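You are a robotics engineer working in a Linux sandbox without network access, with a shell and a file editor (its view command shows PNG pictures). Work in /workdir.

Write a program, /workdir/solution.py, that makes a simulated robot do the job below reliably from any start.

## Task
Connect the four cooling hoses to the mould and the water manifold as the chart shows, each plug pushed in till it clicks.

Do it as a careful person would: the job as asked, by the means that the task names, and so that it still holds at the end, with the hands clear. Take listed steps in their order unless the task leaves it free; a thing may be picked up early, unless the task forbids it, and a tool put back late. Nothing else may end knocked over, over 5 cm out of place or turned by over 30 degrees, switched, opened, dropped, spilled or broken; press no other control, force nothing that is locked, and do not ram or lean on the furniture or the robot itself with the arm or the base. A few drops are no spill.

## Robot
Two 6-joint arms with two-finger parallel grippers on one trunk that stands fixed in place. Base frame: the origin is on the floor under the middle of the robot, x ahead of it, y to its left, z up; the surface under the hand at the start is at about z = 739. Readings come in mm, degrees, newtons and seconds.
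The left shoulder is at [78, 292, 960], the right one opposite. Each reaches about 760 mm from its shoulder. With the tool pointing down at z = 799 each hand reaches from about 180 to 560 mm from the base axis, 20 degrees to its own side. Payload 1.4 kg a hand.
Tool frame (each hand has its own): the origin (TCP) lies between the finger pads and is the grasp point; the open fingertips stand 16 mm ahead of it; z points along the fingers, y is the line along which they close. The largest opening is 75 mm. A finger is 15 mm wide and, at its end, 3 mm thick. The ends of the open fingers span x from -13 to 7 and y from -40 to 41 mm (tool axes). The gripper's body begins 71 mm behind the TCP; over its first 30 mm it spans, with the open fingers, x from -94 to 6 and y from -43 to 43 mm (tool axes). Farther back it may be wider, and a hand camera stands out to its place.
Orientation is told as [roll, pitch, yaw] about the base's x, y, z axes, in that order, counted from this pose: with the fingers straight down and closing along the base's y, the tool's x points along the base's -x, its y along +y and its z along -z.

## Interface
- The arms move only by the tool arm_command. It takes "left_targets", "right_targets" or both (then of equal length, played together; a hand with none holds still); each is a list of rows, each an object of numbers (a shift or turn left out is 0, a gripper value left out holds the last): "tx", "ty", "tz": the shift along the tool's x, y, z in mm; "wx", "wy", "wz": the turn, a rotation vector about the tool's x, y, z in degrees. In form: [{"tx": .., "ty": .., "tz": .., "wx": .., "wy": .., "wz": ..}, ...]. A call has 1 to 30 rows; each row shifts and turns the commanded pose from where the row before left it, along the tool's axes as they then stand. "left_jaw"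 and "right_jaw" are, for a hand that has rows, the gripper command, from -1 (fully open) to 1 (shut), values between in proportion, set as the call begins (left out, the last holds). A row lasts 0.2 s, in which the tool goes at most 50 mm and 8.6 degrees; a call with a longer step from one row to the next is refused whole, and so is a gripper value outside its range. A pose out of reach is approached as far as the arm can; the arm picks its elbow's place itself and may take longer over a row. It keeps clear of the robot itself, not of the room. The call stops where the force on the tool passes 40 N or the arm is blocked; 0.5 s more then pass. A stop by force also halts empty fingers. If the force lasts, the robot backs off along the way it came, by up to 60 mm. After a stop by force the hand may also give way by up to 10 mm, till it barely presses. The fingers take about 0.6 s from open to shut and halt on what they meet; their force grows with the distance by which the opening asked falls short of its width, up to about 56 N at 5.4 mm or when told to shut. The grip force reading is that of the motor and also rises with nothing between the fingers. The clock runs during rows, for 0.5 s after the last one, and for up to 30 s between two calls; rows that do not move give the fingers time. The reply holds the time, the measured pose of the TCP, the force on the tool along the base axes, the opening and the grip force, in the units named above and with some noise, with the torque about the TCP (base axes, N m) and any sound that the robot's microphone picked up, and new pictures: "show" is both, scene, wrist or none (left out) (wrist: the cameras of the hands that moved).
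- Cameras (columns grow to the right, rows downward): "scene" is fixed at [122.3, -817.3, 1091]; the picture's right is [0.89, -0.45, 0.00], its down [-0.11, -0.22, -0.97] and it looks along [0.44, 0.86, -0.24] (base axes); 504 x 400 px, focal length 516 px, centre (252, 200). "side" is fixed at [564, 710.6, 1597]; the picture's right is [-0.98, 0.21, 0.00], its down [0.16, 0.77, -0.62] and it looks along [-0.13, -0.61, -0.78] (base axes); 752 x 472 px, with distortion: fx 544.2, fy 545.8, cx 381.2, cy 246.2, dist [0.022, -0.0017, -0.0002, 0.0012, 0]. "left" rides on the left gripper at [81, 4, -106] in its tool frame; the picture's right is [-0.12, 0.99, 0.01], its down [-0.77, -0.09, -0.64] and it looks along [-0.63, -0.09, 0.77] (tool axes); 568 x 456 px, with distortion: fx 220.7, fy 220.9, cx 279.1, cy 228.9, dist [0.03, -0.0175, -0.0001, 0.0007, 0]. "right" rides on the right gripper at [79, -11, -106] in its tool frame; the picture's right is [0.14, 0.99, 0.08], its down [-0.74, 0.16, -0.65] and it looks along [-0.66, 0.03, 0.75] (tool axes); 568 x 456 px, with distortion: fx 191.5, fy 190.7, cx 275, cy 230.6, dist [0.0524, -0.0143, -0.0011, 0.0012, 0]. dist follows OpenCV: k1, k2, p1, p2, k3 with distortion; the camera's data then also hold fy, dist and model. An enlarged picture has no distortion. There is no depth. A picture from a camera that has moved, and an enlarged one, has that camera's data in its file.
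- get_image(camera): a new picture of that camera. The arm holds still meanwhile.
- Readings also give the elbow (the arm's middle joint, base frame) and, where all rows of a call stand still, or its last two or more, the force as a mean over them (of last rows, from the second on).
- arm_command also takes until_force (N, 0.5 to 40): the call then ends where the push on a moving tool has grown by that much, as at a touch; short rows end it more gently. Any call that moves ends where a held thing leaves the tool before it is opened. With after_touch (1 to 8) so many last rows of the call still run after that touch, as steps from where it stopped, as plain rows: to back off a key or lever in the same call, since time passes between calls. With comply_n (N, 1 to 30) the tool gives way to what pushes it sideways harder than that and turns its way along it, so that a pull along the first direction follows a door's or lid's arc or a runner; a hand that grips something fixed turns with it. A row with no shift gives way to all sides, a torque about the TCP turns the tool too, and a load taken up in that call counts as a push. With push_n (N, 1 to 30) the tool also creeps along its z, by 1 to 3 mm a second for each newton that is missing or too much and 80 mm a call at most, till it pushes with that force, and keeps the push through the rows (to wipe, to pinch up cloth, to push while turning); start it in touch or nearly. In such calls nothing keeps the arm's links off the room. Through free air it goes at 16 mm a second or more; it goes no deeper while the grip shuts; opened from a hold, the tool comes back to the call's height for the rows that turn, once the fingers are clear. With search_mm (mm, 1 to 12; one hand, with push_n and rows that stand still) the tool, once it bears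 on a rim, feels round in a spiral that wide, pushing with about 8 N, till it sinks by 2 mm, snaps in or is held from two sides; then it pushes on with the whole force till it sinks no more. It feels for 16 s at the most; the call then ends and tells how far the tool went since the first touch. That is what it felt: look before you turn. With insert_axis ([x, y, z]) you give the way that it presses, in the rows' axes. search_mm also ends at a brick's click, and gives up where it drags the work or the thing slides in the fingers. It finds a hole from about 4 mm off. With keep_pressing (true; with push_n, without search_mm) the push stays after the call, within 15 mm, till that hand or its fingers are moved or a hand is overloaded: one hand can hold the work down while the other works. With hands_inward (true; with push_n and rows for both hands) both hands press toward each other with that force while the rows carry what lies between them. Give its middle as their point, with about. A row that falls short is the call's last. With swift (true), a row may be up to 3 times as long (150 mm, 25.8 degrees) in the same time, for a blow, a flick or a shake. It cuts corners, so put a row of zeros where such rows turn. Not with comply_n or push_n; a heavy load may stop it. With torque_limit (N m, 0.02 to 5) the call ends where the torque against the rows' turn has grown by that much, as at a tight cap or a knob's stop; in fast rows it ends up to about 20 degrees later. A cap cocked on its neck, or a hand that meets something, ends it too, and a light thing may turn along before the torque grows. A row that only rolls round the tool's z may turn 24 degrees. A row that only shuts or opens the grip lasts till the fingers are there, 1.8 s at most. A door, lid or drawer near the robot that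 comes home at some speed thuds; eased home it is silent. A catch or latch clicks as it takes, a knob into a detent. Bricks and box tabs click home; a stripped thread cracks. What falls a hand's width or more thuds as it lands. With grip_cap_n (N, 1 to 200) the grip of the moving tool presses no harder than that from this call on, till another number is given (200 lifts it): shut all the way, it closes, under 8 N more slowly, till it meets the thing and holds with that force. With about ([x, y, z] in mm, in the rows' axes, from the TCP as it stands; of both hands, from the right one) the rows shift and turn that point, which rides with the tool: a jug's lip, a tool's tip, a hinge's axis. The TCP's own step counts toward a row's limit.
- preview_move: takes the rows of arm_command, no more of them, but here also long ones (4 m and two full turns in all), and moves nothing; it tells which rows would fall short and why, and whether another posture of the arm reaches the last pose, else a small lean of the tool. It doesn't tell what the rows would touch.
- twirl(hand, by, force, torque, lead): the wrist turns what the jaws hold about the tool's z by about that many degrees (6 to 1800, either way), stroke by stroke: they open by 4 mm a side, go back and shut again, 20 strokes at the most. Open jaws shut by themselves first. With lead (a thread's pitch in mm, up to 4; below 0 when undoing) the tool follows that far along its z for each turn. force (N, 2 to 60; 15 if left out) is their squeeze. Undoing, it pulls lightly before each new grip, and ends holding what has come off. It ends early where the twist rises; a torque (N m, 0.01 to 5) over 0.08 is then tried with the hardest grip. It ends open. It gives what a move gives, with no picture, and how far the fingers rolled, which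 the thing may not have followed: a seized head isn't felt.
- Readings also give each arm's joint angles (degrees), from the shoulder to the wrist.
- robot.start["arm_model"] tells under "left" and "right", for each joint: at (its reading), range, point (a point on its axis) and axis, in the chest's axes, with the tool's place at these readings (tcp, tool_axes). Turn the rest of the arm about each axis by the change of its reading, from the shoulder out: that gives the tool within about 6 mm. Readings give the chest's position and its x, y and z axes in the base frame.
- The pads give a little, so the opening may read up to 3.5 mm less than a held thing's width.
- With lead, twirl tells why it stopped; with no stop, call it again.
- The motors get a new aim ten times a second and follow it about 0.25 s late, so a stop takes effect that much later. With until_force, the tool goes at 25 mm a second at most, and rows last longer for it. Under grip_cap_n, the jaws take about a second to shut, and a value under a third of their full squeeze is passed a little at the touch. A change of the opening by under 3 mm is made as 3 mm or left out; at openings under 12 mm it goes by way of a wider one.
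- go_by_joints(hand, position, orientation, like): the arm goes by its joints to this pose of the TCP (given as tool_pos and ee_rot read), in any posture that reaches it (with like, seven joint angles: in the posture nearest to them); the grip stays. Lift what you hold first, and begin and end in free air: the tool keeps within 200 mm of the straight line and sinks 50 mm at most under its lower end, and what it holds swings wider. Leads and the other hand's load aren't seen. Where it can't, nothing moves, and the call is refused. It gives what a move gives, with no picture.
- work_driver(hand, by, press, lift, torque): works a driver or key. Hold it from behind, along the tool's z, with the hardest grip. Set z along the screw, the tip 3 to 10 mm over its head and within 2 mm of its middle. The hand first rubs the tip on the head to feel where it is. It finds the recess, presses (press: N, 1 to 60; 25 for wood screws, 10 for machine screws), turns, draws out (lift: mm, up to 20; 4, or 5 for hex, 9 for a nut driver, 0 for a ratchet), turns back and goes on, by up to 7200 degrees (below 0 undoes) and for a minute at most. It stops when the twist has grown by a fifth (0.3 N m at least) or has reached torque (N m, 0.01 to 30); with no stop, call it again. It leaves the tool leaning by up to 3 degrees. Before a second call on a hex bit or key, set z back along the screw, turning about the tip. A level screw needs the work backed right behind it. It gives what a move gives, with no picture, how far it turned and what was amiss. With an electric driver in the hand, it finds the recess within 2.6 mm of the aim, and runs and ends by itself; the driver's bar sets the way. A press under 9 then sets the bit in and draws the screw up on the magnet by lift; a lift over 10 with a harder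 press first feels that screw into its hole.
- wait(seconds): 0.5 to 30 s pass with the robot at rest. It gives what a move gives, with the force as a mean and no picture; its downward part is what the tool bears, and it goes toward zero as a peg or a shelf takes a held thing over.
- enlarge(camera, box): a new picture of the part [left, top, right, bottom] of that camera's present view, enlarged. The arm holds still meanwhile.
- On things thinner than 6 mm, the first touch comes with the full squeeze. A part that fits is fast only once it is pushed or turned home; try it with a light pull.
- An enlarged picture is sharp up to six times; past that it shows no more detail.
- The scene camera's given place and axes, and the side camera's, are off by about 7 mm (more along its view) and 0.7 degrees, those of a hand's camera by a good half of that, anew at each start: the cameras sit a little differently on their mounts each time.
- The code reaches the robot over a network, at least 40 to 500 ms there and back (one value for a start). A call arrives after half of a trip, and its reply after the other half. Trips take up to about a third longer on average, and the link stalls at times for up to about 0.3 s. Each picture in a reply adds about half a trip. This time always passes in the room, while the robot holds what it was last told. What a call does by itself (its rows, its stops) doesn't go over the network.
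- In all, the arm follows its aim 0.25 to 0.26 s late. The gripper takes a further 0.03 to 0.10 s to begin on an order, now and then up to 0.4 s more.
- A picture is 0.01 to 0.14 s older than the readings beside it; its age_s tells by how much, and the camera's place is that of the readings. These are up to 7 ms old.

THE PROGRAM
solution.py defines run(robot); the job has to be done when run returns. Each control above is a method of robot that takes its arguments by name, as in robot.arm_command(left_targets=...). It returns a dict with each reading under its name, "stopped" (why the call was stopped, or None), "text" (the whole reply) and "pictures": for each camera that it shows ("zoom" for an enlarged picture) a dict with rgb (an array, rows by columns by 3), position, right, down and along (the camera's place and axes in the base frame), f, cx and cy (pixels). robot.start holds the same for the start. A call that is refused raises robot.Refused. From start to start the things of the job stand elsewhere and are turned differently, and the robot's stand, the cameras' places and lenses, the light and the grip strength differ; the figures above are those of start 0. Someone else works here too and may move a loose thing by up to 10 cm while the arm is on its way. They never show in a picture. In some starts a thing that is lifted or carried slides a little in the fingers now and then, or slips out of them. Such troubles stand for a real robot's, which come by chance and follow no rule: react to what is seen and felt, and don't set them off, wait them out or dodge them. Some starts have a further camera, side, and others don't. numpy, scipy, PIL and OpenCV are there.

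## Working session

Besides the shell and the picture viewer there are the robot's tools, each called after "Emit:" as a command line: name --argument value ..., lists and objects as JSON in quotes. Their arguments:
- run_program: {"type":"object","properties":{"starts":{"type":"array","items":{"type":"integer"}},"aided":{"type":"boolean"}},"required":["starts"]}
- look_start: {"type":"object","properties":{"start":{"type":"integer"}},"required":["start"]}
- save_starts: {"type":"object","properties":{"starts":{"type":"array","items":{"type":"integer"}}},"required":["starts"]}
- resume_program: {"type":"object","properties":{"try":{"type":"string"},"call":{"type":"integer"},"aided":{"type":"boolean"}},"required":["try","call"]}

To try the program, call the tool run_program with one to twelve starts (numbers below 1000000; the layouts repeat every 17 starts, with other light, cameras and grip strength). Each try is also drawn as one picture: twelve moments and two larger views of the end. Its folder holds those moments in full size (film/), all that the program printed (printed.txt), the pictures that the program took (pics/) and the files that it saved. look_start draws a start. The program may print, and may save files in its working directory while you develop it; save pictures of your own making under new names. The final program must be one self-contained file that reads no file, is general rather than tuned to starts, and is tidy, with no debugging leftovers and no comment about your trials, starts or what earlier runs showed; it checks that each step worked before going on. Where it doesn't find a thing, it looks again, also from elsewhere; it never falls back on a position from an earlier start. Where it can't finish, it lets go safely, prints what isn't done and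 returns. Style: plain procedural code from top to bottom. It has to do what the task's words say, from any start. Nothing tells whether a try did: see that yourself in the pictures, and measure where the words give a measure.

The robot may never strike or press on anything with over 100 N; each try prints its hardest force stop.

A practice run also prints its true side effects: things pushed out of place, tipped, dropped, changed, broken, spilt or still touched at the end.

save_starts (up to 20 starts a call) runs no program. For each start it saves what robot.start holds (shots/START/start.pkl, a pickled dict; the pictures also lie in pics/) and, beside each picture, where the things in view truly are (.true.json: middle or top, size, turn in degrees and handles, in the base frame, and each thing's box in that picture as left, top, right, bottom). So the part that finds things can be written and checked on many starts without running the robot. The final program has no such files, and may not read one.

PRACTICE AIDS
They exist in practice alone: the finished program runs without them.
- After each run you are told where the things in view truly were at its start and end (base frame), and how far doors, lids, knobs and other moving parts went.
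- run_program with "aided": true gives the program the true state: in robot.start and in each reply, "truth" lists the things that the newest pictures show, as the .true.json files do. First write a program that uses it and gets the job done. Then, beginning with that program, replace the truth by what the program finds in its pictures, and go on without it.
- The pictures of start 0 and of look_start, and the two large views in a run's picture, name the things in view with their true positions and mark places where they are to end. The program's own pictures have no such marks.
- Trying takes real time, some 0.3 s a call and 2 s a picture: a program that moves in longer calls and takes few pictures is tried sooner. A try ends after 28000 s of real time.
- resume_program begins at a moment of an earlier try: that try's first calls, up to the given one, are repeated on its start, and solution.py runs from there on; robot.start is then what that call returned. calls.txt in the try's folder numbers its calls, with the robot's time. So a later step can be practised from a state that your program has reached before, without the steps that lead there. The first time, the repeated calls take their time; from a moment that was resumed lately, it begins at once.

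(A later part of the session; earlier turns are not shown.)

Emit:
run_program --starts '[101,102,103,104,105,106,107,108,109,110,111,112]'

```text
start 101: the program ran to its end; ended at 1088 s after 639 calls; force stops 0; side effects: none; picture: runs/033_start101/film.png
truly, at the start (base frame, mm): blue hose middle [374.0, 45.0, 755.0]; blue hose plug middle [373.0, 327.0, 757.0], turned 1.0 degrees; blue hose plug middle [389.0, -232.0, 758.0], turned -146.0 degrees; red hose middle [334.0, -19.0, 753.0]; red hose plug middle [330.0, 250.0, 757.0], turned 16.0 degrees; red hose plug middle [271.0, -283.0, 757.0], turned -20.0 degrees; yellow hose middle [457.0, 231.0, 754.0]; yellow hose plug middle [494.0, 375.0, 757.0], turned -2.0 degrees; yellow hose plug middle [418.0, 88.0, 757.0], turned 172.0 degrees; green hose middle [424.0, -199.0, 754.0]; green hose plug middle [390.0, -64.0, 757.0], turned 17.0 degrees; green hose plug middle [432.0, -338.0, 757.0], turned -180.0 degrees
truly, at the end (base frame, mm): blue hose middle [342.0, -11.0, 780.0]; blue hose plug middle [466.0, 161.0, 824.0], turned -92.0 degrees; blue hose plug middle [449.0, -182.0, 793.0], turned -101.0 degrees; red hose middle [347.0, -65.0, 773.0]; red hose plug middle [463.0, 121.0, 786.0], turned -86.0 degrees; red hose plug middle [445.0, -252.0, 793.0], turned 157.0 degrees; yellow hose middle [381.0, 25.0, 791.0]; yellow hose plug middle [456.0, -37.0, 786.0], turned -93.0 degrees; yellow hose plug middle [462.0, 82.0, 823.0], turned -119.0 degrees; green hose middle [379.0, 24.0, 801.0]; green hose plug middle [460.0, 42.0, 786.0], turned -94.0 degrees; green hose plug middle [458.0, 2.0, 824.0], turned -92.0 degrees
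All four hoses are connected.

start 102: the program ran to its end; ended at 939 s after 572 calls; force stops 0; side effects: none; picture: runs/033_start102/film.png
truly, at the start (base frame, mm): blue hose middle [311.0, 59.0, 744.0]; blue hose plug middle [349.0, 340.0, 748.0], turned -16.0 degrees; blue hose plug middle [307.0, -226.0, 748.0], turned -180.0 degrees; red hose middle [389.0, 82.0, 744.0]; red hose plug middle [412.0, 356.0, 748.0], turned -4.0 degrees; red hose plug middle [363.0, -192.0, 748.0], turned 167.0 degrees; yellow hose middle [457.0, 258.0, 745.0]; yellow hose plug middle [455.0, 404.0, 748.0], turned -164.0 degrees; yellow hose plug middle [421.0, 112.0, 748.0], turned -14.0 degrees; green hose middle [445.0, -163.0, 745.0]; green hose plug middle [456.0, -22.0, 748.0], turned 177.0 degrees; green hose plug middle [450.0, -303.0, 748.0], turned 7.0 degrees
truly, at the end (base frame, mm): blue hose middle [352.0, 57.0, 781.0]; blue hose plug middle [483.0, 227.0, 818.0], turned -90.0 degrees; blue hose plug middle [465.0, -120.0, 786.0], turned 125.0 degrees; red hose middle [366.0, -2.0, 767.0]; red hose plug middle [481.0, 185.0, 779.0], turned -89.0 degrees; red hose plug middle [461.0, -193.0, 786.0], turned 88.0 degrees; yellow hose middle [399.0, 83.0, 782.0]; yellow hose plug middle [472.0, 18.0, 779.0], turned -93.0 degrees; yellow hose plug middle [479.0, 143.0, 818.0], turned 105.0 degrees; green hose middle [395.0, 80.0, 797.0]; green hose plug middle [477.0, 102.0, 779.0], turned 87.0 degrees; green hose plug middle [474.0, 59.0, 818.0], turned 91.0 degrees
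All four hoses are connected.

start 103: the program ran to its end; ended at 1231 s after 673 calls; force stops 0; side effects: none; picture: runs/033_start103/film.png
truly, at the start (base frame, mm): blue hose middle [369.0, 6.0, 751.0]; blue hose plug middle [348.0, 286.0, 755.0], turned -170.0 degrees; blue hose plug middle [339.0, -275.0, 755.0], turned -9.0 degrees; red hose middle [428.0, -97.0, 751.0]; red hose plug middle [395.0, 173.0, 755.0], turned 23.0 degrees; red hose plug middle [436.0, -371.0, 755.0], turned 3.0 degrees; yellow hose middle [480.0, 200.0, 752.0]; yellow hose plug middle [513.0, 348.0, 755.0], turned 163.0 degrees; yellow hose plug middle [466.0, 51.0, 755.0], turned -11.0 degrees; green hose middle [435.0, -203.0, 756.0]; green hose plug middle [476.0, -70.0, 755.0], turned 172.0 degrees; green hose plug middle [379.0, -332.0, 756.0], turned -31.0 degrees; cooling chart middle [801.0, -142.0, 882.0], turned -96.0 degrees
truly, at the end (base frame, mm): blue hose middle [359.0, 51.0, 788.0]; blue hose plug middle [484.0, 224.0, 824.0], turned -90.0 degrees; blue hose plug middle [481.0, -121.0, 792.0], turned -93.0 degrees; red hose middle [376.0, -8.0, 771.0]; red hose plug middle [483.0, 183.0, 785.0], turned -89.0 degrees; red hose plug middle [481.0, -193.0, 792.0], turned -141.0 degrees; yellow hose middle [403.0, 83.0, 793.0]; yellow hose plug middle [483.0, 142.0, 823.0], turned 79.0 degrees; yellow hose plug middle [482.0, 21.0, 785.0], turned 99.0 degrees; green hose middle [403.0, 80.0, 806.0]; green hose plug middle [482.0, 102.0, 786.0], turned 92.0 degrees; green hose plug middle [482.0, 60.0, 824.0], turned -94.0 degrees
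All four hoses are connected.

start 104: the program ran to its end; ended at 1132 s after 673 calls; force stops 0; side effects: none; picture: runs/033_start104/film.png
truly, at the start (base frame, mm): blue hose middle [363.0, 164.0, 749.0]; blue hose plug middle [299.0, 440.0, 751.0], turned 13.0 degrees; blue hose plug middle [421.0, -115.0, 752.0], turned -148.0 degrees; red hose middle [400.0, -12.0, 747.0]; red hose plug middle [397.0, 263.0, 751.0], turned -1.0 degrees; red hose plug middle [408.0, -286.0, 751.0], turned 178.0 degrees; yellow hose middle [465.0, 298.0, 748.0]; yellow hose plug middle [475.0, 436.0, 751.0], turned -159.0 degrees; yellow hose plug middle [454.0, 153.0, 751.0], turned -1.0 degrees; green hose middle [345.0, -82.0, 748.0]; green hose plug middle [342.0, 57.0, 751.0], turned 6.0 degrees; green hose plug middle [331.0, -221.0, 751.0], turned 177.0 degrees; cooling chart middle [817.0, -158.0, 883.0], turned -80.0 degrees
truly, at the end (base frame, mm): blue hose middle [360.0, 88.0, 782.0]; blue hose plug middle [464.0, 275.0, 820.0], turned -83.0 degrees; blue hose plug middle [498.0, -69.0, 788.0], turned -91.0 degrees; red hose middle [381.0, 32.0, 766.0]; red hose plug middle [468.0, 234.0, 781.0], turned -79.0 degrees; red hose plug middle [504.0, -140.0, 788.0], turned 104.0 degrees; yellow hose middle [404.0, 124.0, 783.0]; yellow hose plug middle [484.0, 72.0, 781.0], turned -84.0 degrees; yellow hose plug middle [471.0, 194.0, 819.0], turned -91.0 degrees; green hose middle [398.0, 126.0, 796.0]; green hose plug middle [475.0, 154.0, 781.0], turned -92.0 degrees; green hose plug middle [479.0, 112.0, 819.0], turned -83.0 degrees
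All four hoses are connected.

start 105: the program ran to its end; ended at 1017 s after 647 calls; force stops 0; side effects: none; picture: runs/033_start105/film.png
truly, at the start (base frame, mm): blue hose middle [337.0, 101.0, 736.0]; blue hose plug middle [370.0, 383.0, 741.0], turned -9.0 degrees; blue hose plug middle [308.0, -183.0, 741.0], turned -4.0 degrees; red hose middle [382.0, -13.0, 737.0]; red hose plug middle [447.0, 254.0, 741.0], turned -20.0 degrees; red hose plug middle [348.0, -283.0, 741.0], turned -11.0 degrees; yellow hose middle [492.0, 269.0, 738.0]; yellow hose plug middle [554.0, 408.0, 741.0], turned -30.0 degrees; yellow hose plug middle [445.0, 125.0, 741.0], turned 165.0 degrees; green hose middle [445.0, -141.0, 738.0]; green hose plug middle [474.0, -2.0, 741.0], turned 168.0 degrees; green hose plug middle [413.0, -280.0, 741.0], turned -16.0 degrees
truly, at the end (base frame, mm): blue hose middle [353.0, 66.0, 772.0]; blue hose plug middle [485.0, 234.0, 810.0], turned -92.0 degrees; blue hose plug middle [465.0, -111.0, 778.0], turned 97.0 degrees; red hose middle [366.0, 7.0, 757.0]; red hose plug middle [482.0, 193.0, 771.0], turned -92.0 degrees; red hose plug middle [461.0, -183.0, 778.0], turned -108.0 degrees; yellow hose middle [399.0, 94.0, 776.0]; yellow hose plug middle [480.0, 152.0, 809.0], turned -50.0 degrees; yellow hose plug middle [473.0, 29.0, 771.0], turned 87.0 degrees; green hose middle [396.0, 91.0, 788.0]; green hose plug middle [478.0, 111.0, 771.0], turned 87.0 degrees; green hose plug middle [475.0, 69.0, 809.0], turned 95.0 degrees
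All four hoses are connected.

start 106: the program ran to its end; ended at 1493 s after 727 calls; force stops 0; side effects: none; picture: runs/033_start106/film.png
truly, at the start (base frame, mm): blue hose middle [331.0, 20.0, 749.0]; blue hose plug middle [318.0, 302.0, 754.0], turned -4.0 degrees; blue hose plug middle [390.0, -255.0, 754.0], turned -163.0 degrees; red hose middle [470.0, -117.0, 751.0]; red hose plug middle [477.0, 157.0, 755.0], turned -82.0 degrees; red hose plug middle [459.0, -391.0, 754.0], turned 9.0 degrees; yellow hose middle [468.0, 78.0, 750.0]; yellow hose plug middle [507.0, 223.0, 754.0], turned 162.0 degrees; yellow hose plug middle [428.0, -68.0, 754.0], turned -13.0 degrees; green hose middle [425.0, -260.0, 750.0]; green hose plug middle [421.0, -121.0, 754.0], turned 18.0 degrees; green hose plug middle [420.0, -399.0, 754.0], turned 5.0 degrees
truly, at the end (base frame, mm): blue hose middle [352.0, -63.0, 786.0]; blue hose plug middle [480.0, 107.0, 820.0], turned -90.0 degrees; blue hose plug middle [469.0, -236.0, 790.0], turned 152.0 degrees; red hose middle [364.0, -112.0, 774.0]; red hose plug middle [479.0, 67.0, 782.0], turned -93.0 degrees; red hose plug middle [466.0, -306.0, 790.0], turned -89.0 degrees; yellow hose middle [397.0, -27.0, 786.0]; yellow hose plug middle [473.0, -90.0, 782.0], turned -90.0 degrees; yellow hose plug middle [477.0, 28.0, 819.0], turned -120.0 degrees; green hose middle [397.0, -31.0, 800.0]; green hose plug middle [475.0, -52.0, 820.0], turned -89.0 degrees; green hose plug middle [476.0, -11.0, 782.0], turned -92.0 degrees
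All four hoses are connected.

start 107: the program ran to its end; ended at 1428 s after 783 calls; force stops 0; side effects: none; picture: runs/033_start107/film.png
truly, at the start (base frame, mm): blue hose middle [449.0, 94.0, 745.0]; blue hose plug middle [450.0, 372.0, 742.0], turned -169.0 degrees; blue hose plug middle [367.0, -171.0, 742.0], turned -36.0 degrees; red hose middle [360.0, -10.0, 738.0]; red hose plug middle [371.0, 263.0, 742.0], turned 6.0 degrees; red hose plug middle [344.0, -283.0, 742.0], turned 7.0 degrees; yellow hose middle [481.0, 138.0, 739.0]; yellow hose plug middle [503.0, 286.0, 742.0], turned -5.0 degrees; yellow hose plug middle [430.0, -3.0, 742.0], turned 154.0 degrees; green hose middle [435.0, -166.0, 739.0]; green hose plug middle [403.0, -31.0, 742.0], turned 92.0 degrees; green hose plug middle [438.0, -297.0, 742.0], turned -22.0 degrees
truly, at the end (base frame, mm): blue hose middle [367.0, -29.0, 767.0]; blue hose plug middle [496.0, 140.0, 808.0], turned -92.0 degrees; blue hose plug middle [478.0, -202.0, 778.0], turned -111.0 degrees; red hose middle [376.0, -83.0, 761.0]; red hose plug middle [494.0, 101.0, 770.0], turned -90.0 degrees; red hose plug middle [474.0, -271.0, 778.0], turned -115.0 degrees; yellow hose middle [410.0, 6.0, 777.0]; yellow hose plug middle [491.0, 61.0, 807.0], turned -45.0 degrees; yellow hose plug middle [485.0, -56.0, 770.0], turned 91.0 degrees; green hose middle [410.0, 1.0, 786.0]; green hose plug middle [486.0, -17.0, 807.0], turned 87.0 degrees; green hose plug middle [489.0, 23.0, 771.0], turned -91.0 degrees
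All four hoses are connected.

start 108: the program ran to its end; ended at 1244 s after 731 calls; force stops 0; side effects: none; picture: runs/033_start108/film.png
truly, at the start (base frame, mm): blue hose middle [349.0, -17.0, 747.0]; blue hose plug middle [359.0, 267.0, 752.0], turned 11.0 degrees; blue hose plug middle [303.0, -297.0, 752.0], turned -12.0 degrees; red hose middle [388.0, -174.0, 747.0]; red hose plug middle [406.0, 100.0, 752.0], turned -10.0 degrees; red hose plug middle [401.0, -448.0, 752.0], turned -179.0 degrees; yellow hose middle [486.0, 106.0, 748.0]; yellow hose plug middle [479.0, 251.0, 752.0], turned 19.0 degrees; yellow hose plug middle [464.0, -42.0, 752.0], turned 172.0 degrees; green hose middle [467.0, -405.0, 752.0]; green hose plug middle [458.0, -266.0, 752.0], turned -179.0 degrees; green hose plug middle [479.0, -533.0, 752.0], turned -36.0 degrees
truly, at the end (base frame, mm): blue hose middle [381.0, -140.0, 775.0]; blue hose plug middle [511.0, 22.0, 820.0], turned 79.0 degrees; blue hose plug middle [470.0, -322.0, 789.0], turned 90.0 degrees; red hose middle [375.0, -194.0, 766.0]; red hose plug middle [506.0, -20.0, 781.0], turned -90.0 degrees; red hose plug middle [461.0, -394.0, 789.0], turned -115.0 degrees; yellow hose middle [419.0, -115.0, 782.0]; yellow hose plug middle [486.0, -182.0, 781.0], turned -97.0 degrees; yellow hose plug middle [501.0, -60.0, 820.0], turned 105.0 degrees; green hose middle [416.0, -118.0, 792.0]; green hose plug middle [491.0, -142.0, 820.0], turned 68.0 degrees; green hose plug middle [496.0, -100.0, 782.0], turned -96.0 degrees
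All four hoses are connected.

start 109: the program ran to its end; ended at 854 s after 543 calls; force stops 0; side effects: none; picture: runs/033_start109/film.png
truly, at the start (base frame, mm): blue hose middle [419.0, -2.0, 759.0]; blue hose plug middle [354.0, 271.0, 755.0], turned 18.0 degrees; blue hose plug middle [423.0, -282.0, 756.0], turned 180.0 degrees; red hose middle [418.0, 30.0, 751.0]; red hose plug middle [416.0, 303.0, 755.0], turned 0.0 degrees; red hose plug middle [448.0, -240.0, 755.0], turned 17.0 degrees; yellow hose middle [459.0, 266.0, 752.0]; yellow hose plug middle [486.0, 414.0, 755.0], turned 169.0 degrees; yellow hose plug middle [433.0, 118.0, 755.0], turned -9.0 degrees; green hose middle [470.0, -181.0, 754.0]; green hose plug middle [425.0, -48.0, 755.0], turned 18.0 degrees; green hose plug middle [505.0, -317.0, 755.0], turned -165.0 degrees
truly, at the end (base frame, mm): blue hose middle [384.0, -1.0, 783.0]; blue hose plug middle [490.0, 182.0, 820.0], turned -82.0 degrees; blue hose plug middle [519.0, -159.0, 790.0], turned -92.0 degrees; red hose middle [403.0, -54.0, 770.0]; red hose plug middle [493.0, 143.0, 783.0], turned -82.0 degrees; red hose plug middle [525.0, -227.0, 790.0], turned 130.0 degrees; yellow hose middle [424.0, 41.0, 789.0]; yellow hose plug middle [496.0, 105.0, 819.0], turned 83.0 degrees; yellow hose plug middle [506.0, -11.0, 783.0], turned 96.0 degrees; green hose middle [423.0, 38.0, 798.0]; green hose plug middle [500.0, 67.0, 783.0], turned -89.0 degrees; green hose plug middle [503.0, 27.0, 820.0], turned -84.0 degrees
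All four hoses are connected.

start 110: the program ran to its end; ended at 1080 s after 680 calls; force stops 0; side effects: none; picture: runs/033_start110/film.png
truly, at the start (base frame, mm): blue hose middle [386.0, 143.0, 737.0]; blue hose plug middle [352.0, 423.0, 741.0], turned 36.0 degrees; blue hose plug middle [407.0, -140.0, 741.0], turned 14.0 degrees; red hose middle [438.0, 107.0, 737.0]; red hose plug middle [413.0, 380.0, 741.0], turned 4.0 degrees; red hose plug middle [475.0, -164.0, 741.0], turned 17.0 degrees; yellow hose middle [500.0, 441.0, 738.0]; yellow hose plug middle [501.0, 591.0, 741.0], turned 2.0 degrees; yellow hose plug middle [489.0, 291.0, 741.0], turned 176.0 degrees; green hose middle [525.0, -77.0, 738.0]; green hose plug middle [458.0, 37.0, 741.0], turned 45.0 degrees; green hose plug middle [551.0, -212.0, 741.0], turned -172.0 degrees
truly, at the end (base frame, mm): blue hose middle [422.0, 148.0, 770.0]; blue hose plug middle [524.0, 334.0, 806.0], turned -83.0 degrees; blue hose plug middle [561.0, -7.0, 776.0], turned -93.0 degrees; red hose middle [443.0, 94.0, 756.0]; red hose plug middle [528.0, 295.0, 769.0], turned -80.0 degrees; red hose plug middle [569.0, -75.0, 776.0], turned 97.0 degrees; yellow hose middle [460.0, 187.0, 779.0]; yellow hose plug middle [545.0, 140.0, 769.0], turned -77.0 degrees; yellow hose plug middle [532.0, 256.0, 806.0], turned 121.0 degrees; green hose middle [462.0, 183.0, 791.0]; green hose plug middle [541.0, 178.0, 807.0], turned -84.0 degrees; green hose plug middle [536.0, 218.0, 769.0], turned 95.0 degrees
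All four hoses are connected.

start 111: the program ran to its end; ended at 1135 s after 635 calls; force stops 0; side effects: none; picture: runs/033_start111/film.png
truly, at the start (base frame, mm): blue hose middle [371.0, -95.0, 741.0]; blue hose plug middle [327.0, 178.0, 745.0], turned -160.0 degrees; blue hose plug middle [314.0, -368.0, 745.0], turned -24.0 degrees; red hose middle [444.0, -36.0, 741.0]; red hose plug middle [484.0, 236.0, 746.0], turned 16.0 degrees; red hose plug middle [395.0, -307.0, 745.0], turned 167.0 degrees; yellow hose middle [485.0, 185.0, 745.0]; yellow hose plug middle [512.0, 335.0, 745.0], turned 175.0 degrees; yellow hose plug middle [450.0, 36.0, 745.0], turned -17.0 degrees; green hose middle [450.0, -170.0, 742.0]; green hose plug middle [466.0, -28.0, 745.0], turned -6.0 degrees; green hose plug middle [440.0, -311.0, 745.0], turned 178.0 degrees
truly, at the end (base frame, mm): blue hose middle [359.0, -60.0, 777.0]; blue hose plug middle [478.0, 118.0, 815.0], turned -87.0 degrees; blue hose plug middle [484.0, -229.0, 783.0], turned -95.0 degrees; red hose middle [375.0, -119.0, 762.0]; red hose plug middle [478.0, 75.0, 775.0], turned 72.0 degrees; red hose plug middle [485.0, -302.0, 783.0], turned 126.0 degrees; yellow hose middle [400.0, -31.0, 787.0]; yellow hose plug middle [481.0, -90.0, 775.0], turned -88.0 degrees; yellow hose plug middle [479.0, 34.0, 815.0], turned -111.0 degrees; green hose middle [401.0, -37.0, 796.0]; green hose plug middle [481.0, -50.0, 815.0], turned -86.0 degrees; green hose plug middle [479.0, -6.0, 775.0], turned -92.0 degrees
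All four hoses are connected.

start 112: the program ran to its end; ended at 1334 s after 661 calls; force stops 0; side effects: none; picture: runs/033_start112/film.png
truly, at the start (base frame, mm): blue hose middle [362.0, 219.0, 746.0]; blue hose plug middle [363.0, 504.0, 751.0], turned -2.0 degrees; blue hose plug middle [360.0, -67.0, 751.0], turned -2.0 degrees; red hose middle [434.0, 91.0, 746.0]; red hose plug middle [449.0, 364.0, 751.0], turned -13.0 degrees; red hose plug middle [492.0, -172.0, 751.0], turned -159.0 degrees; yellow hose middle [509.0, 267.0, 748.0]; yellow hose plug middle [525.0, 419.0, 751.0], turned 176.0 degrees; yellow hose plug middle [486.0, 116.0, 751.0], turned -10.0 degrees; green hose middle [548.0, -159.0, 748.0]; green hose plug middle [518.0, -22.0, 751.0], turned -171.0 degrees; green hose plug middle [619.0, -276.0, 751.0], turned 39.0 degrees
truly, at the end (base frame, mm): blue hose middle [406.0, 114.0, 782.0]; blue hose plug middle [517.0, 297.0, 821.0], turned -85.0 degrees; blue hose plug middle [539.0, -49.0, 789.0], turned -95.0 degrees; red hose middle [428.0, 55.0, 767.0]; red hose plug middle [520.0, 255.0, 781.0], turned -79.0 degrees; red hose plug middle [545.0, -123.0, 789.0], turned -111.0 degrees; yellow hose middle [446.0, 143.0, 793.0]; yellow hose plug middle [531.0, 88.0, 781.0], turned 91.0 degrees; yellow hose plug middle [522.0, 213.0, 821.0], turned 98.0 degrees; green hose middle [448.0, 139.0, 805.0]; green hose plug middle [528.0, 129.0, 821.0], turned 94.0 degrees; green hose plug middle [525.0, 172.0, 781.0], turned 92.0 degrees
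All four hoses are connected.
```

```bash
cd /workdir && md5sum solution.py && wc -l solution.py && ls runs | grep '^033' && ls runs/033_start101
```

```text
5ff8bb24320bd0564e362f908c8870f7  solution.py
1649 solution.py
033_start101
033_start102
033_start103
033_start104
033_start105
033_start106
033_start107
033_start108
033_start109
033_start110
033_start111
033_start112
calls.txt
film
film.png
pics
printed.txt
solution.py
```

View /workdir/runs/033_start101/film.png

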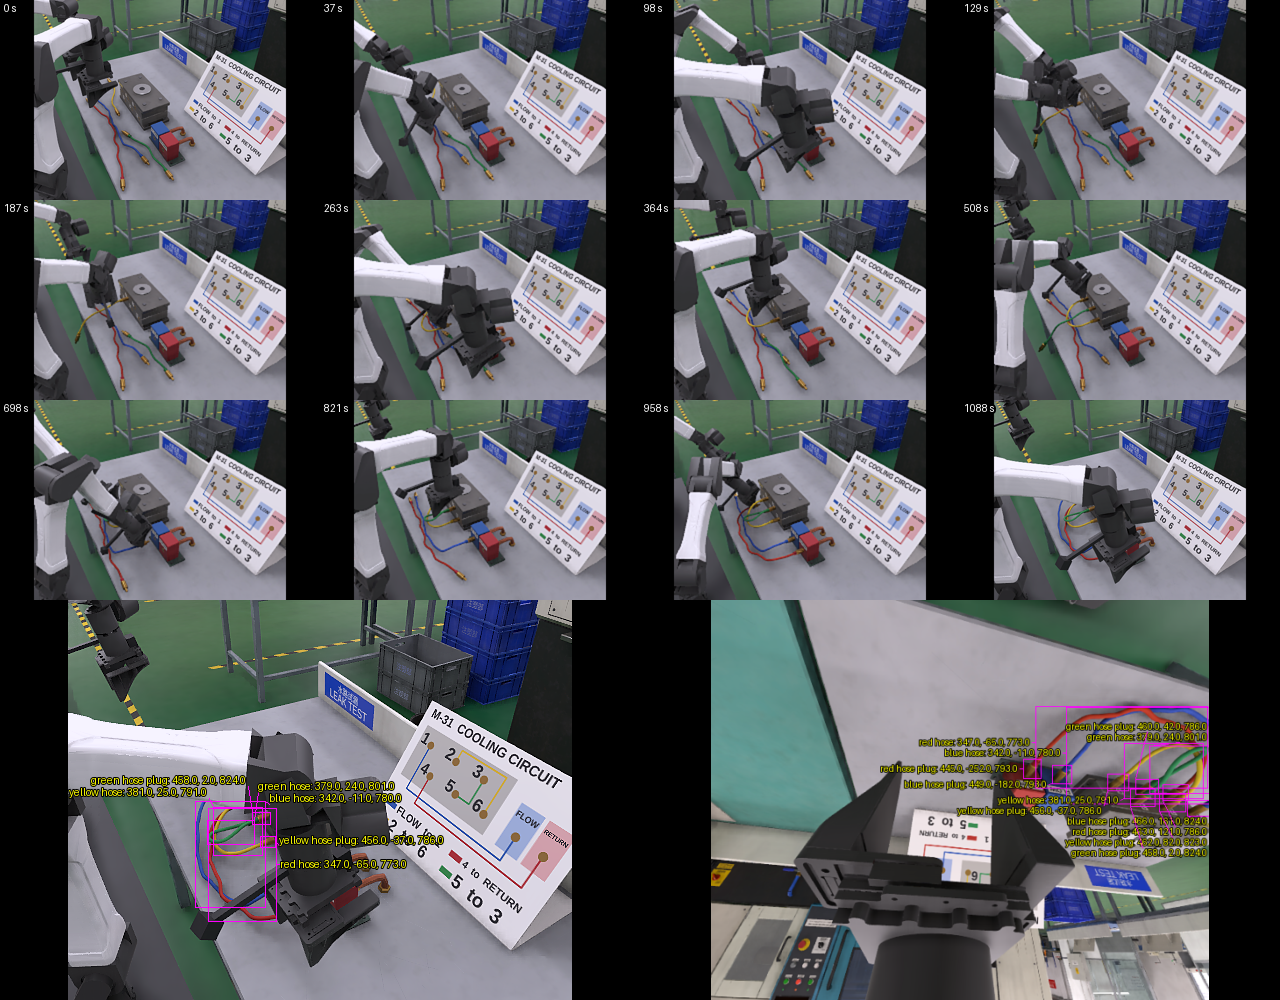

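```bash
cd /workdir && for d in runs/033_start*; do echo "$d: $(wc -l < $d/calls.txt) calls; $(tail -1 $d/calls.txt | cut -c1-100); $(cat $d/printed.txt | head -3)"; done; head -5 runs/033_start101/calls.txt | cut -c1-200
```

```text
runs/033_start101: 639 calls; 639 1088.2 s arm_command; All four hoses are connected.
runs/033_start102: 572 calls; 572 938.4 s arm_command; All four hoses are connected.
runs/033_start103: 673 calls; 673 1230.4 s arm_command; All four hoses are connected.
runs/033_start104: 673 calls; 673 1132.1 s arm_command; All four hoses are connected.
runs/033_start105: 647 calls; 647 1016.9 s arm_command; All four hoses are connected.
runs/033_start106: 727 calls; 727 1493.2 s arm_command; All four hoses are connected.
runs/033_start107: 783 calls; 783 1428.2 s arm_command; All four hoses are connected.
runs/033_start108: 731 calls; 731 1243.9 s arm_command; All four hoses are connected.
runs/033_start109: 543 calls; 543 853.6 s arm_command; All four hoses are connected.
runs/033_start110: 680 calls; 680 1079.5 s arm_command; All four hoses are connected.
runs/033_start111: 635 calls; 635 1135.0 s arm_command; All four hoses are connected.
runs/033_start112: 661 calls; 661 1333.4 s arm_command; All four hoses are connected.
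1 2.9 s arm_command
2 3.0 s enlarge
3 3.3 s enlarge
4 3.6 s enlarge
5 3.9 s enlarge
```

Emit:
run_program --starts '[113,114,115,116,117,130,131,132,133,134]'

```text
start 113: the program ran to its end; ended at 1298 s after 773 calls; force stops 0; side effects: none; picture: runs/034_start113/film.png
truly, at the start (base frame, mm): blue hose middle [352.0, 86.0, 750.0]; blue hose plug middle [347.0, 369.0, 754.0], turned -1.0 degrees; blue hose plug middle [368.0, -198.0, 754.0], turned 2.0 degrees; red hose middle [426.0, -19.0, 753.0]; red hose plug middle [391.0, 251.0, 755.0], turned -144.0 degrees; red hose plug middle [436.0, -293.0, 754.0], turned 1.0 degrees; yellow hose middle [418.0, 283.0, 751.0]; yellow hose plug middle [439.0, 434.0, 754.0], turned 174.0 degrees; yellow hose plug middle [398.0, 133.0, 754.0], turned -3.0 degrees; green hose middle [487.0, -47.0, 752.0]; green hose plug middle [494.0, 80.0, 754.0], turned -32.0 degrees; green hose plug middle [491.0, -184.0, 754.0], turned -174.0 degrees; cooling chart middle [803.0, -133.0, 878.0], turned -101.0 degrees
truly, at the end (base frame, mm): blue hose middle [402.0, 87.0, 776.0]; blue hose plug middle [511.0, 265.0, 821.0], turned 78.0 degrees; blue hose plug middle [513.0, -80.0, 790.0], turned 97.0 degrees; red hose middle [404.0, 37.0, 766.0]; red hose plug middle [511.0, 225.0, 783.0], turned 88.0 degrees; red hose plug middle [514.0, -150.0, 790.0], turned -98.0 degrees; yellow hose middle [434.0, 119.0, 797.0]; yellow hose plug middle [511.0, 185.0, 821.0], turned 87.0 degrees; yellow hose plug middle [512.0, 64.0, 783.0], turned 91.0 degrees; green hose middle [437.0, 120.0, 811.0]; green hose plug middle [512.0, 104.0, 821.0], turned -89.0 degrees; green hose plug middle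 [511.0, 145.0, 783.0], turned -98.0 degrees
All four hoses are connected.

start 114: the program ran to its end; ended at 1340 s after 743 calls; force stops 0; side effects: none; picture: runs/034_start114/film.png
truly, at the start (base frame, mm): blue hose middle [381.0, 78.0, 741.0]; blue hose plug middle [404.0, 362.0, 746.0], turned -3.0 degrees; blue hose plug middle [357.0, -205.0, 746.0], turned 57.0 degrees; red hose middle [415.0, -47.0, 744.0]; red hose plug middle [342.0, 207.0, 746.0], turned -132.0 degrees; red hose plug middle [394.0, -316.0, 745.0], turned -16.0 degrees; yellow hose middle [508.0, 239.0, 743.0]; yellow hose plug middle [532.0, 381.0, 745.0], turned -11.0 degrees; yellow hose plug middle [470.0, 99.0, 745.0], turned 174.0 degrees; green hose middle [446.0, -243.0, 749.0]; green hose plug middle [475.0, -110.0, 745.0], turned -15.0 degrees; green hose plug middle [478.0, -343.0, 749.0], turned -115.0 degrees
truly, at the end (base frame, mm): blue hose middle [376.0, -22.0, 775.0]; blue hose plug middle [502.0, 150.0, 814.0], turned -87.0 degrees; blue hose plug middle [493.0, -195.0, 783.0], turned -106.0 degrees; red hose middle [390.0, -80.0, 762.0]; red hose plug middle [501.0, 109.0, 775.0], turned -89.0 degrees; red hose plug middle [491.0, -268.0, 783.0], turned -110.0 degrees; yellow hose middle [425.0, 5.0, 776.0]; yellow hose plug middle [500.0, 68.0, 814.0], turned -60.0 degrees; yellow hose plug middle [497.0, -55.0, 775.0], turned 90.0 degrees; green hose middle [420.0, 0.0, 786.0]; green hose plug middle [497.0, -14.0, 813.0], turned -88.0 degrees; green hose plug middle [499.0, 27.0, 776.0], turned -91.0 degrees
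All four hoses are connected.

start 115: the program ran to its end; ended at 932 s after 595 calls; force stops 0; side effects: none; picture: runs/034_start115/film.png
truly, at the start (base frame, mm): blue hose middle [294.0, 70.0, 743.0]; blue hose plug middle [291.0, 353.0, 747.0], turned 3.0 degrees; blue hose plug middle [295.0, -213.0, 747.0], turned 5.0 degrees; red hose middle [428.0, 69.0, 745.0]; red hose plug middle [431.0, 335.0, 747.0], turned -172.0 degrees; red hose plug middle [354.0, -191.0, 748.0], turned -119.0 degrees; yellow hose middle [367.0, 149.0, 744.0]; yellow hose plug middle [359.0, 300.0, 747.0], turned 87.0 degrees; yellow hose plug middle [377.0, -1.0, 747.0], turned 16.0 degrees; green hose middle [395.0, -165.0, 744.0]; green hose plug middle [339.0, -42.0, 747.0], turned 26.0 degrees; green hose plug middle [413.0, -301.0, 747.0], turned -167.0 degrees
truly, at the end (base frame, mm): blue hose middle [340.0, 21.0, 774.0]; blue hose plug middle [461.0, 194.0, 812.0], turned -87.0 degrees; blue hose plug middle [460.0, -148.0, 782.0], turned -133.0 degrees; red hose middle [355.0, -33.0, 760.0]; red hose plug middle [461.0, 155.0, 775.0], turned 87.0 degrees; red hose plug middle [460.0, -217.0, 782.0], turned -166.0 degrees; yellow hose middle [381.0, 57.0, 784.0]; yellow hose plug middle [460.0, 0.0, 775.0], turned -90.0 degrees; yellow hose plug middle [461.0, 116.0, 811.0], turned -104.0 degrees; green hose middle [383.0, 50.0, 792.0]; green hose plug middle [460.0, 38.0, 812.0], turned -84.0 degrees; green hose plug middle [461.0, 78.0, 775.0], turned -90.0 degrees
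All four hoses are connected.

start 116: the program ran to its end; ended at 998 s after 568 calls; force stops 0; side effects: none; picture: runs/034_start116/film.png
truly, at the start (base frame, mm): blue hose middle [342.0, 147.0, 748.0]; blue hose plug middle [346.0, 430.0, 752.0], turned 7.0 degrees; blue hose plug middle [327.0, -137.0, 752.0], turned 0.0 degrees; red hose middle [379.0, 37.0, 748.0]; red hose plug middle [397.0, 310.0, 752.0], turned -2.0 degrees; red hose plug middle [358.0, -236.0, 752.0], turned 6.0 degrees; yellow hose middle [439.0, 242.0, 749.0]; yellow hose plug middle [416.0, 390.0, 752.0], turned 13.0 degrees; yellow hose plug middle [454.0, 92.0, 752.0], turned -173.0 degrees; green hose middle [460.0, -171.0, 749.0]; green hose plug middle [429.0, -33.0, 752.0], turned -165.0 degrees; green hose plug middle [492.0, -308.0, 752.0], turned 17.0 degrees
truly, at the end (base frame, mm): blue hose middle [357.0, 56.0, 781.0]; blue hose plug middle [473.0, 235.0, 819.0], turned -86.0 degrees; blue hose plug middle [485.0, -109.0, 788.0], turned -110.0 degrees; red hose middle [375.0, 0.0, 766.0]; red hose plug middle [474.0, 194.0, 780.0], turned -73.0 degrees; red hose plug middle [488.0, -180.0, 788.0], turned -165.0 degrees; yellow hose middle [399.0, 92.0, 784.0]; yellow hose plug middle [475.0, 155.0, 818.0], turned -21.0 degrees; yellow hose plug middle [479.0, 35.0, 780.0], turned 95.0 degrees; green hose middle [398.0, 89.0, 798.0]; green hose plug middle [477.0, 115.0, 782.0], turned 93.0 degrees; green hose plug middle [477.0, 74.0, 819.0], turned 112.0 degrees
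All four hoses are connected.

start 117: the program ran to its end; ended at 1255 s after 776 calls; force stops 0; side effects: none; picture: runs/034_start117/film.png
truly, at the start (base frame, mm): blue hose middle [275.0, 121.0, 725.0]; blue hose plug middle [270.0, 400.0, 748.0], turned 133.0 degrees; blue hose plug middle [328.0, -154.0, 745.0], turned 17.0 degrees; red hose middle [393.0, 9.0, 741.0]; red hose plug middle [411.0, 277.0, 745.0], turned 173.0 degrees; red hose plug middle [377.0, -258.0, 745.0], turned -19.0 degrees; yellow hose middle [450.0, 323.0, 742.0]; yellow hose plug middle [425.0, 454.0, 745.0], turned 23.0 degrees; yellow hose plug middle [456.0, 186.0, 745.0], turned 12.0 degrees; green hose middle [438.0, -66.0, 742.0]; green hose plug middle [446.0, 76.0, 745.0], turned 179.0 degrees; green hose plug middle [425.0, -207.0, 745.0], turned -5.0 degrees
truly, at the end (base frame, mm): blue hose middle [360.0, 72.0, 777.0]; blue hose plug middle [470.0, 256.0, 815.0], turned -82.0 degrees; blue hose plug middle [492.0, -90.0, 783.0], turned 96.0 degrees; red hose middle [384.0, 19.0, 760.0]; red hose plug middle [472.0, 214.0, 775.0], turned -78.0 degrees; red hose plug middle [496.0, -163.0, 783.0], turned -90.0 degrees; yellow hose middle [403.0, 101.0, 778.0]; yellow hose plug middle [483.0, 49.0, 775.0], turned 87.0 degrees; yellow hose plug middle [475.0, 173.0, 814.0], turned 109.0 degrees; green hose middle [399.0, 105.0, 795.0]; green hose plug middle [480.0, 89.0, 815.0], turned 95.0 degrees; green hose plug middle [478.0, 132.0, 776.0], turned 87.0 degrees
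All four hoses are connected.

start 130: the program ran to its end; ended at 1060 s after 631 calls; force stops 0; side effects: none; picture: runs/034_start130/film.png
truly, at the start (base frame, mm): blue hose middle [352.0, 86.0, 750.0]; blue hose plug middle [347.0, 369.0, 754.0], turned -1.0 degrees; blue hose plug middle [368.0, -198.0, 754.0], turned 2.0 degrees; red hose middle [426.0, -19.0, 753.0]; red hose plug middle [391.0, 251.0, 755.0], turned -144.0 degrees; red hose plug middle [436.0, -293.0, 754.0], turned 1.0 degrees; yellow hose middle [418.0, 283.0, 751.0]; yellow hose plug middle [439.0, 434.0, 754.0], turned 174.0 degrees; yellow hose plug middle [398.0, 133.0, 754.0], turned -3.0 degrees; green hose middle [487.0, -47.0, 752.0]; green hose plug middle [494.0, 80.0, 754.0], turned -32.0 degrees; green hose plug middle [491.0, -184.0, 754.0], turned -174.0 degrees; cooling chart middle [803.0, -133.0, 878.0], turned -101.0 degrees
truly, at the end (base frame, mm): blue hose middle [392.0, 89.0, 780.0]; blue hose plug middle [511.0, 265.0, 821.0], turned -79.0 degrees; blue hose plug middle [514.0, -79.0, 790.0], turned 92.0 degrees; red hose middle [406.0, 33.0, 775.0]; red hose plug middle [511.0, 225.0, 783.0], turned -86.0 degrees; red hose plug middle [514.0, -150.0, 790.0], turned -107.0 degrees; yellow hose middle [434.0, 118.0, 796.0]; yellow hose plug middle [511.0, 185.0, 821.0], turned 85.0 degrees; yellow hose plug middle [512.0, 64.0, 782.0], turned 93.0 degrees; green hose middle [436.0, 113.0, 808.0]; green hose plug middle [512.0, 104.0, 821.0], turned -89.0 degrees; green hose plug middle [511.0, 145.0, 783.0], turned -87.0 degrees
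All four hoses are connected.

start 131: the program ran to its end; ended at 1242 s after 764 calls; force stops 0; side effects: none; picture: runs/034_start131/film.png
truly, at the start (base frame, mm): blue hose middle [381.0, 78.0, 741.0]; blue hose plug middle [404.0, 362.0, 746.0], turned -3.0 degrees; blue hose plug middle [357.0, -205.0, 746.0], turned 57.0 degrees; red hose middle [415.0, -47.0, 744.0]; red hose plug middle [342.0, 207.0, 746.0], turned -132.0 degrees; red hose plug middle [394.0, -316.0, 745.0], turned -16.0 degrees; yellow hose middle [508.0, 239.0, 743.0]; yellow hose plug middle [532.0, 381.0, 745.0], turned -11.0 degrees; yellow hose plug middle [470.0, 99.0, 745.0], turned 174.0 degrees; green hose middle [446.0, -243.0, 749.0]; green hose plug middle [475.0, -110.0, 745.0], turned -15.0 degrees; green hose plug middle [478.0, -343.0, 749.0], turned -115.0 degrees
truly, at the end (base frame, mm): blue hose middle [375.0, -24.0, 776.0]; blue hose plug middle [502.0, 149.0, 814.0], turned -90.0 degrees; blue hose plug middle [493.0, -196.0, 783.0], turned -98.0 degrees; red hose middle [391.0, -80.0, 762.0]; red hose plug middle [501.0, 109.0, 775.0], turned -90.0 degrees; red hose plug middle [492.0, -268.0, 783.0], turned -158.0 degrees; yellow hose middle [424.0, 6.0, 775.0]; yellow hose plug middle [500.0, 68.0, 813.0], turned -69.0 degrees; yellow hose plug middle [496.0, -55.0, 774.0], turned 93.0 degrees; green hose middle [419.0, 1.0, 787.0]; green hose plug middle [497.0, -14.0, 814.0], turned -89.0 degrees; green hose plug middle [499.0, 27.0, 776.0], turned -91.0 degrees
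All four hoses are connected.

start 132: the program ran to its end; ended at 1043 s after 626 calls; force stops 0; side effects: none; picture: runs/034_start132/film.png
truly, at the start (base frame, mm): blue hose middle [294.0, 70.0, 743.0]; blue hose plug middle [291.0, 353.0, 747.0], turned 3.0 degrees; blue hose plug middle [295.0, -213.0, 747.0], turned 5.0 degrees; red hose middle [428.0, 69.0, 745.0]; red hose plug middle [431.0, 335.0, 747.0], turned -172.0 degrees; red hose plug middle [354.0, -191.0, 748.0], turned -119.0 degrees; yellow hose middle [366.0, 150.0, 744.0]; yellow hose plug middle [359.0, 300.0, 747.0], turned 87.0 degrees; yellow hose plug middle [377.0, 0.0, 747.0], turned 16.0 degrees; green hose middle [395.0, -165.0, 744.0]; green hose plug middle [339.0, -41.0, 747.0], turned 26.0 degrees; green hose plug middle [413.0, -301.0, 747.0], turned -167.0 degrees
truly, at the end (base frame, mm): blue hose middle [340.0, 21.0, 774.0]; blue hose plug middle [461.0, 194.0, 812.0], turned -84.0 degrees; blue hose plug middle [460.0, -148.0, 782.0], turned -108.0 degrees; red hose middle [355.0, -33.0, 760.0]; red hose plug middle [461.0, 155.0, 775.0], turned 46.0 degrees; red hose plug middle [460.0, -217.0, 782.0], turned -130.0 degrees; yellow hose middle [382.0, 57.0, 782.0]; yellow hose plug middle [460.0, 0.0, 775.0], turned -90.0 degrees; yellow hose plug middle [461.0, 116.0, 811.0], turned -109.0 degrees; green hose middle [383.0, 50.0, 790.0]; green hose plug middle [460.0, 38.0, 812.0], turned -81.0 degrees; green hose plug middle [461.0, 78.0, 775.0], turned -90.0 degrees
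All four hoses are connected.

start 133: the program ran to its end; ended at 933 s after 592 calls; force stops 0; side effects: none; picture: runs/034_start133/film.png
truly, at the start (base frame, mm): blue hose middle [342.0, 147.0, 748.0]; blue hose plug middle [346.0, 430.0, 752.0], turned 7.0 degrees; blue hose plug middle [327.0, -137.0, 752.0], turned 0.0 degrees; red hose middle [379.0, 37.0, 748.0]; red hose plug middle [397.0, 310.0, 752.0], turned -2.0 degrees; red hose plug middle [358.0, -236.0, 752.0], turned 6.0 degrees; yellow hose middle [439.0, 242.0, 749.0]; yellow hose plug middle [416.0, 390.0, 752.0], turned 13.0 degrees; yellow hose plug middle [454.0, 92.0, 752.0], turned -173.0 degrees; green hose middle [460.0, -171.0, 749.0]; green hose plug middle [429.0, -33.0, 752.0], turned -165.0 degrees; green hose plug middle [492.0, -308.0, 752.0], turned 17.0 degrees
truly, at the end (base frame, mm): blue hose middle [357.0, 56.0, 782.0]; blue hose plug middle [473.0, 235.0, 819.0], turned -87.0 degrees; blue hose plug middle [485.0, -109.0, 788.0], turned 122.0 degrees; red hose middle [375.0, 0.0, 768.0]; red hose plug middle [474.0, 195.0, 781.0], turned -86.0 degrees; red hose plug middle [488.0, -180.0, 788.0], turned -117.0 degrees; yellow hose middle [399.0, 93.0, 784.0]; yellow hose plug middle [479.0, 35.0, 780.0], turned -80.0 degrees; yellow hose plug middle [475.0, 155.0, 818.0], turned 110.0 degrees; green hose middle [398.0, 89.0, 798.0]; green hose plug middle [476.0, 115.0, 781.0], turned 92.0 degrees; green hose plug middle [478.0, 74.0, 819.0], turned 108.0 degrees
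All four hoses are connected.

start 134: the program ran to its end; ended at 1465 s after 733 calls; force stops 0; side effects: none; picture: runs/034_start134/film.png
truly, at the start (base frame, mm): blue hose middle [275.0, 121.0, 725.0]; blue hose plug middle [270.0, 400.0, 748.0], turned 133.0 degrees; blue hose plug middle [328.0, -154.0, 745.0], turned 17.0 degrees; red hose middle [393.0, 9.0, 741.0]; red hose plug middle [411.0, 277.0, 745.0], turned 173.0 degrees; red hose plug middle [377.0, -258.0, 745.0], turned -19.0 degrees; yellow hose middle [450.0, 323.0, 742.0]; yellow hose plug middle [425.0, 454.0, 745.0], turned 23.0 degrees; yellow hose plug middle [456.0, 186.0, 745.0], turned 12.0 degrees; green hose middle [438.0, -66.0, 742.0]; green hose plug middle [446.0, 76.0, 745.0], turned 179.0 degrees; green hose plug middle [425.0, -207.0, 745.0], turned -5.0 degrees
truly, at the end (base frame, mm): blue hose middle [359.0, 73.0, 777.0]; blue hose plug middle [470.0, 256.0, 815.0], turned -86.0 degrees; blue hose plug middle [491.0, -90.0, 783.0], turned -96.0 degrees; red hose middle [385.0, 21.0, 761.0]; red hose plug middle [473.0, 214.0, 775.0], turned 92.0 degrees; red hose plug middle [496.0, -163.0, 783.0], turned -91.0 degrees; yellow hose middle [401.0, 102.0, 779.0]; yellow hose plug middle [483.0, 50.0, 775.0], turned 88.0 degrees; yellow hose plug middle [474.0, 173.0, 814.0], turned 110.0 degrees; green hose middle [399.0, 106.0, 795.0]; green hose plug middle [478.0, 132.0, 776.0], turned -88.0 degrees; green hose plug middle [480.0, 89.0, 815.0], turned -85.0 degrees
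All four hoses are connected.
```

```bash
cd /workdir && ls runs/034_start113/film && python3 - <<'E'
from PIL import Image, ImageDraw
import glob
ds=sorted(glob.glob('runs/034_start*'))
W,H=504,400
for k in range(2):
    sub=ds[k*5:k*5+5]
    im=Image.new('RGB',(W*3,H*2))
    for i,d in enumerate(sub):
        fs=sorted(glob.glob(d+'/film/*'))
        f=Image.open(d+'/film.png').crop((68,600,572,1000))
        ImageDraw.Draw(f).text((4,4),d[-8:],fill=(255,0,0))
        im.paste(f,((i%3)*W,(i//3)*H))
    im.save(f'/tmp/end034_{k}.png')
E
md5sum solution.py runs/034_start113/solution.py; grep -nE "open\(|pickle|truth|np\.load|imread|imwrite|\.save\(" solution.py
```

```text
00_0s.png
01_40s.png
02_95s.png
03_156s.png
04_221s.png
05_308s.png
06_428s.png
07_588s.png
08_772s.png
09_958s.png
10_1121s.png
11_1298s.png
5ff8bb24320bd0564e362f908c8870f7  solution.py
5ff8bb24320bd0564e362f908c8870f7  runs/034_start113/solution.py
```

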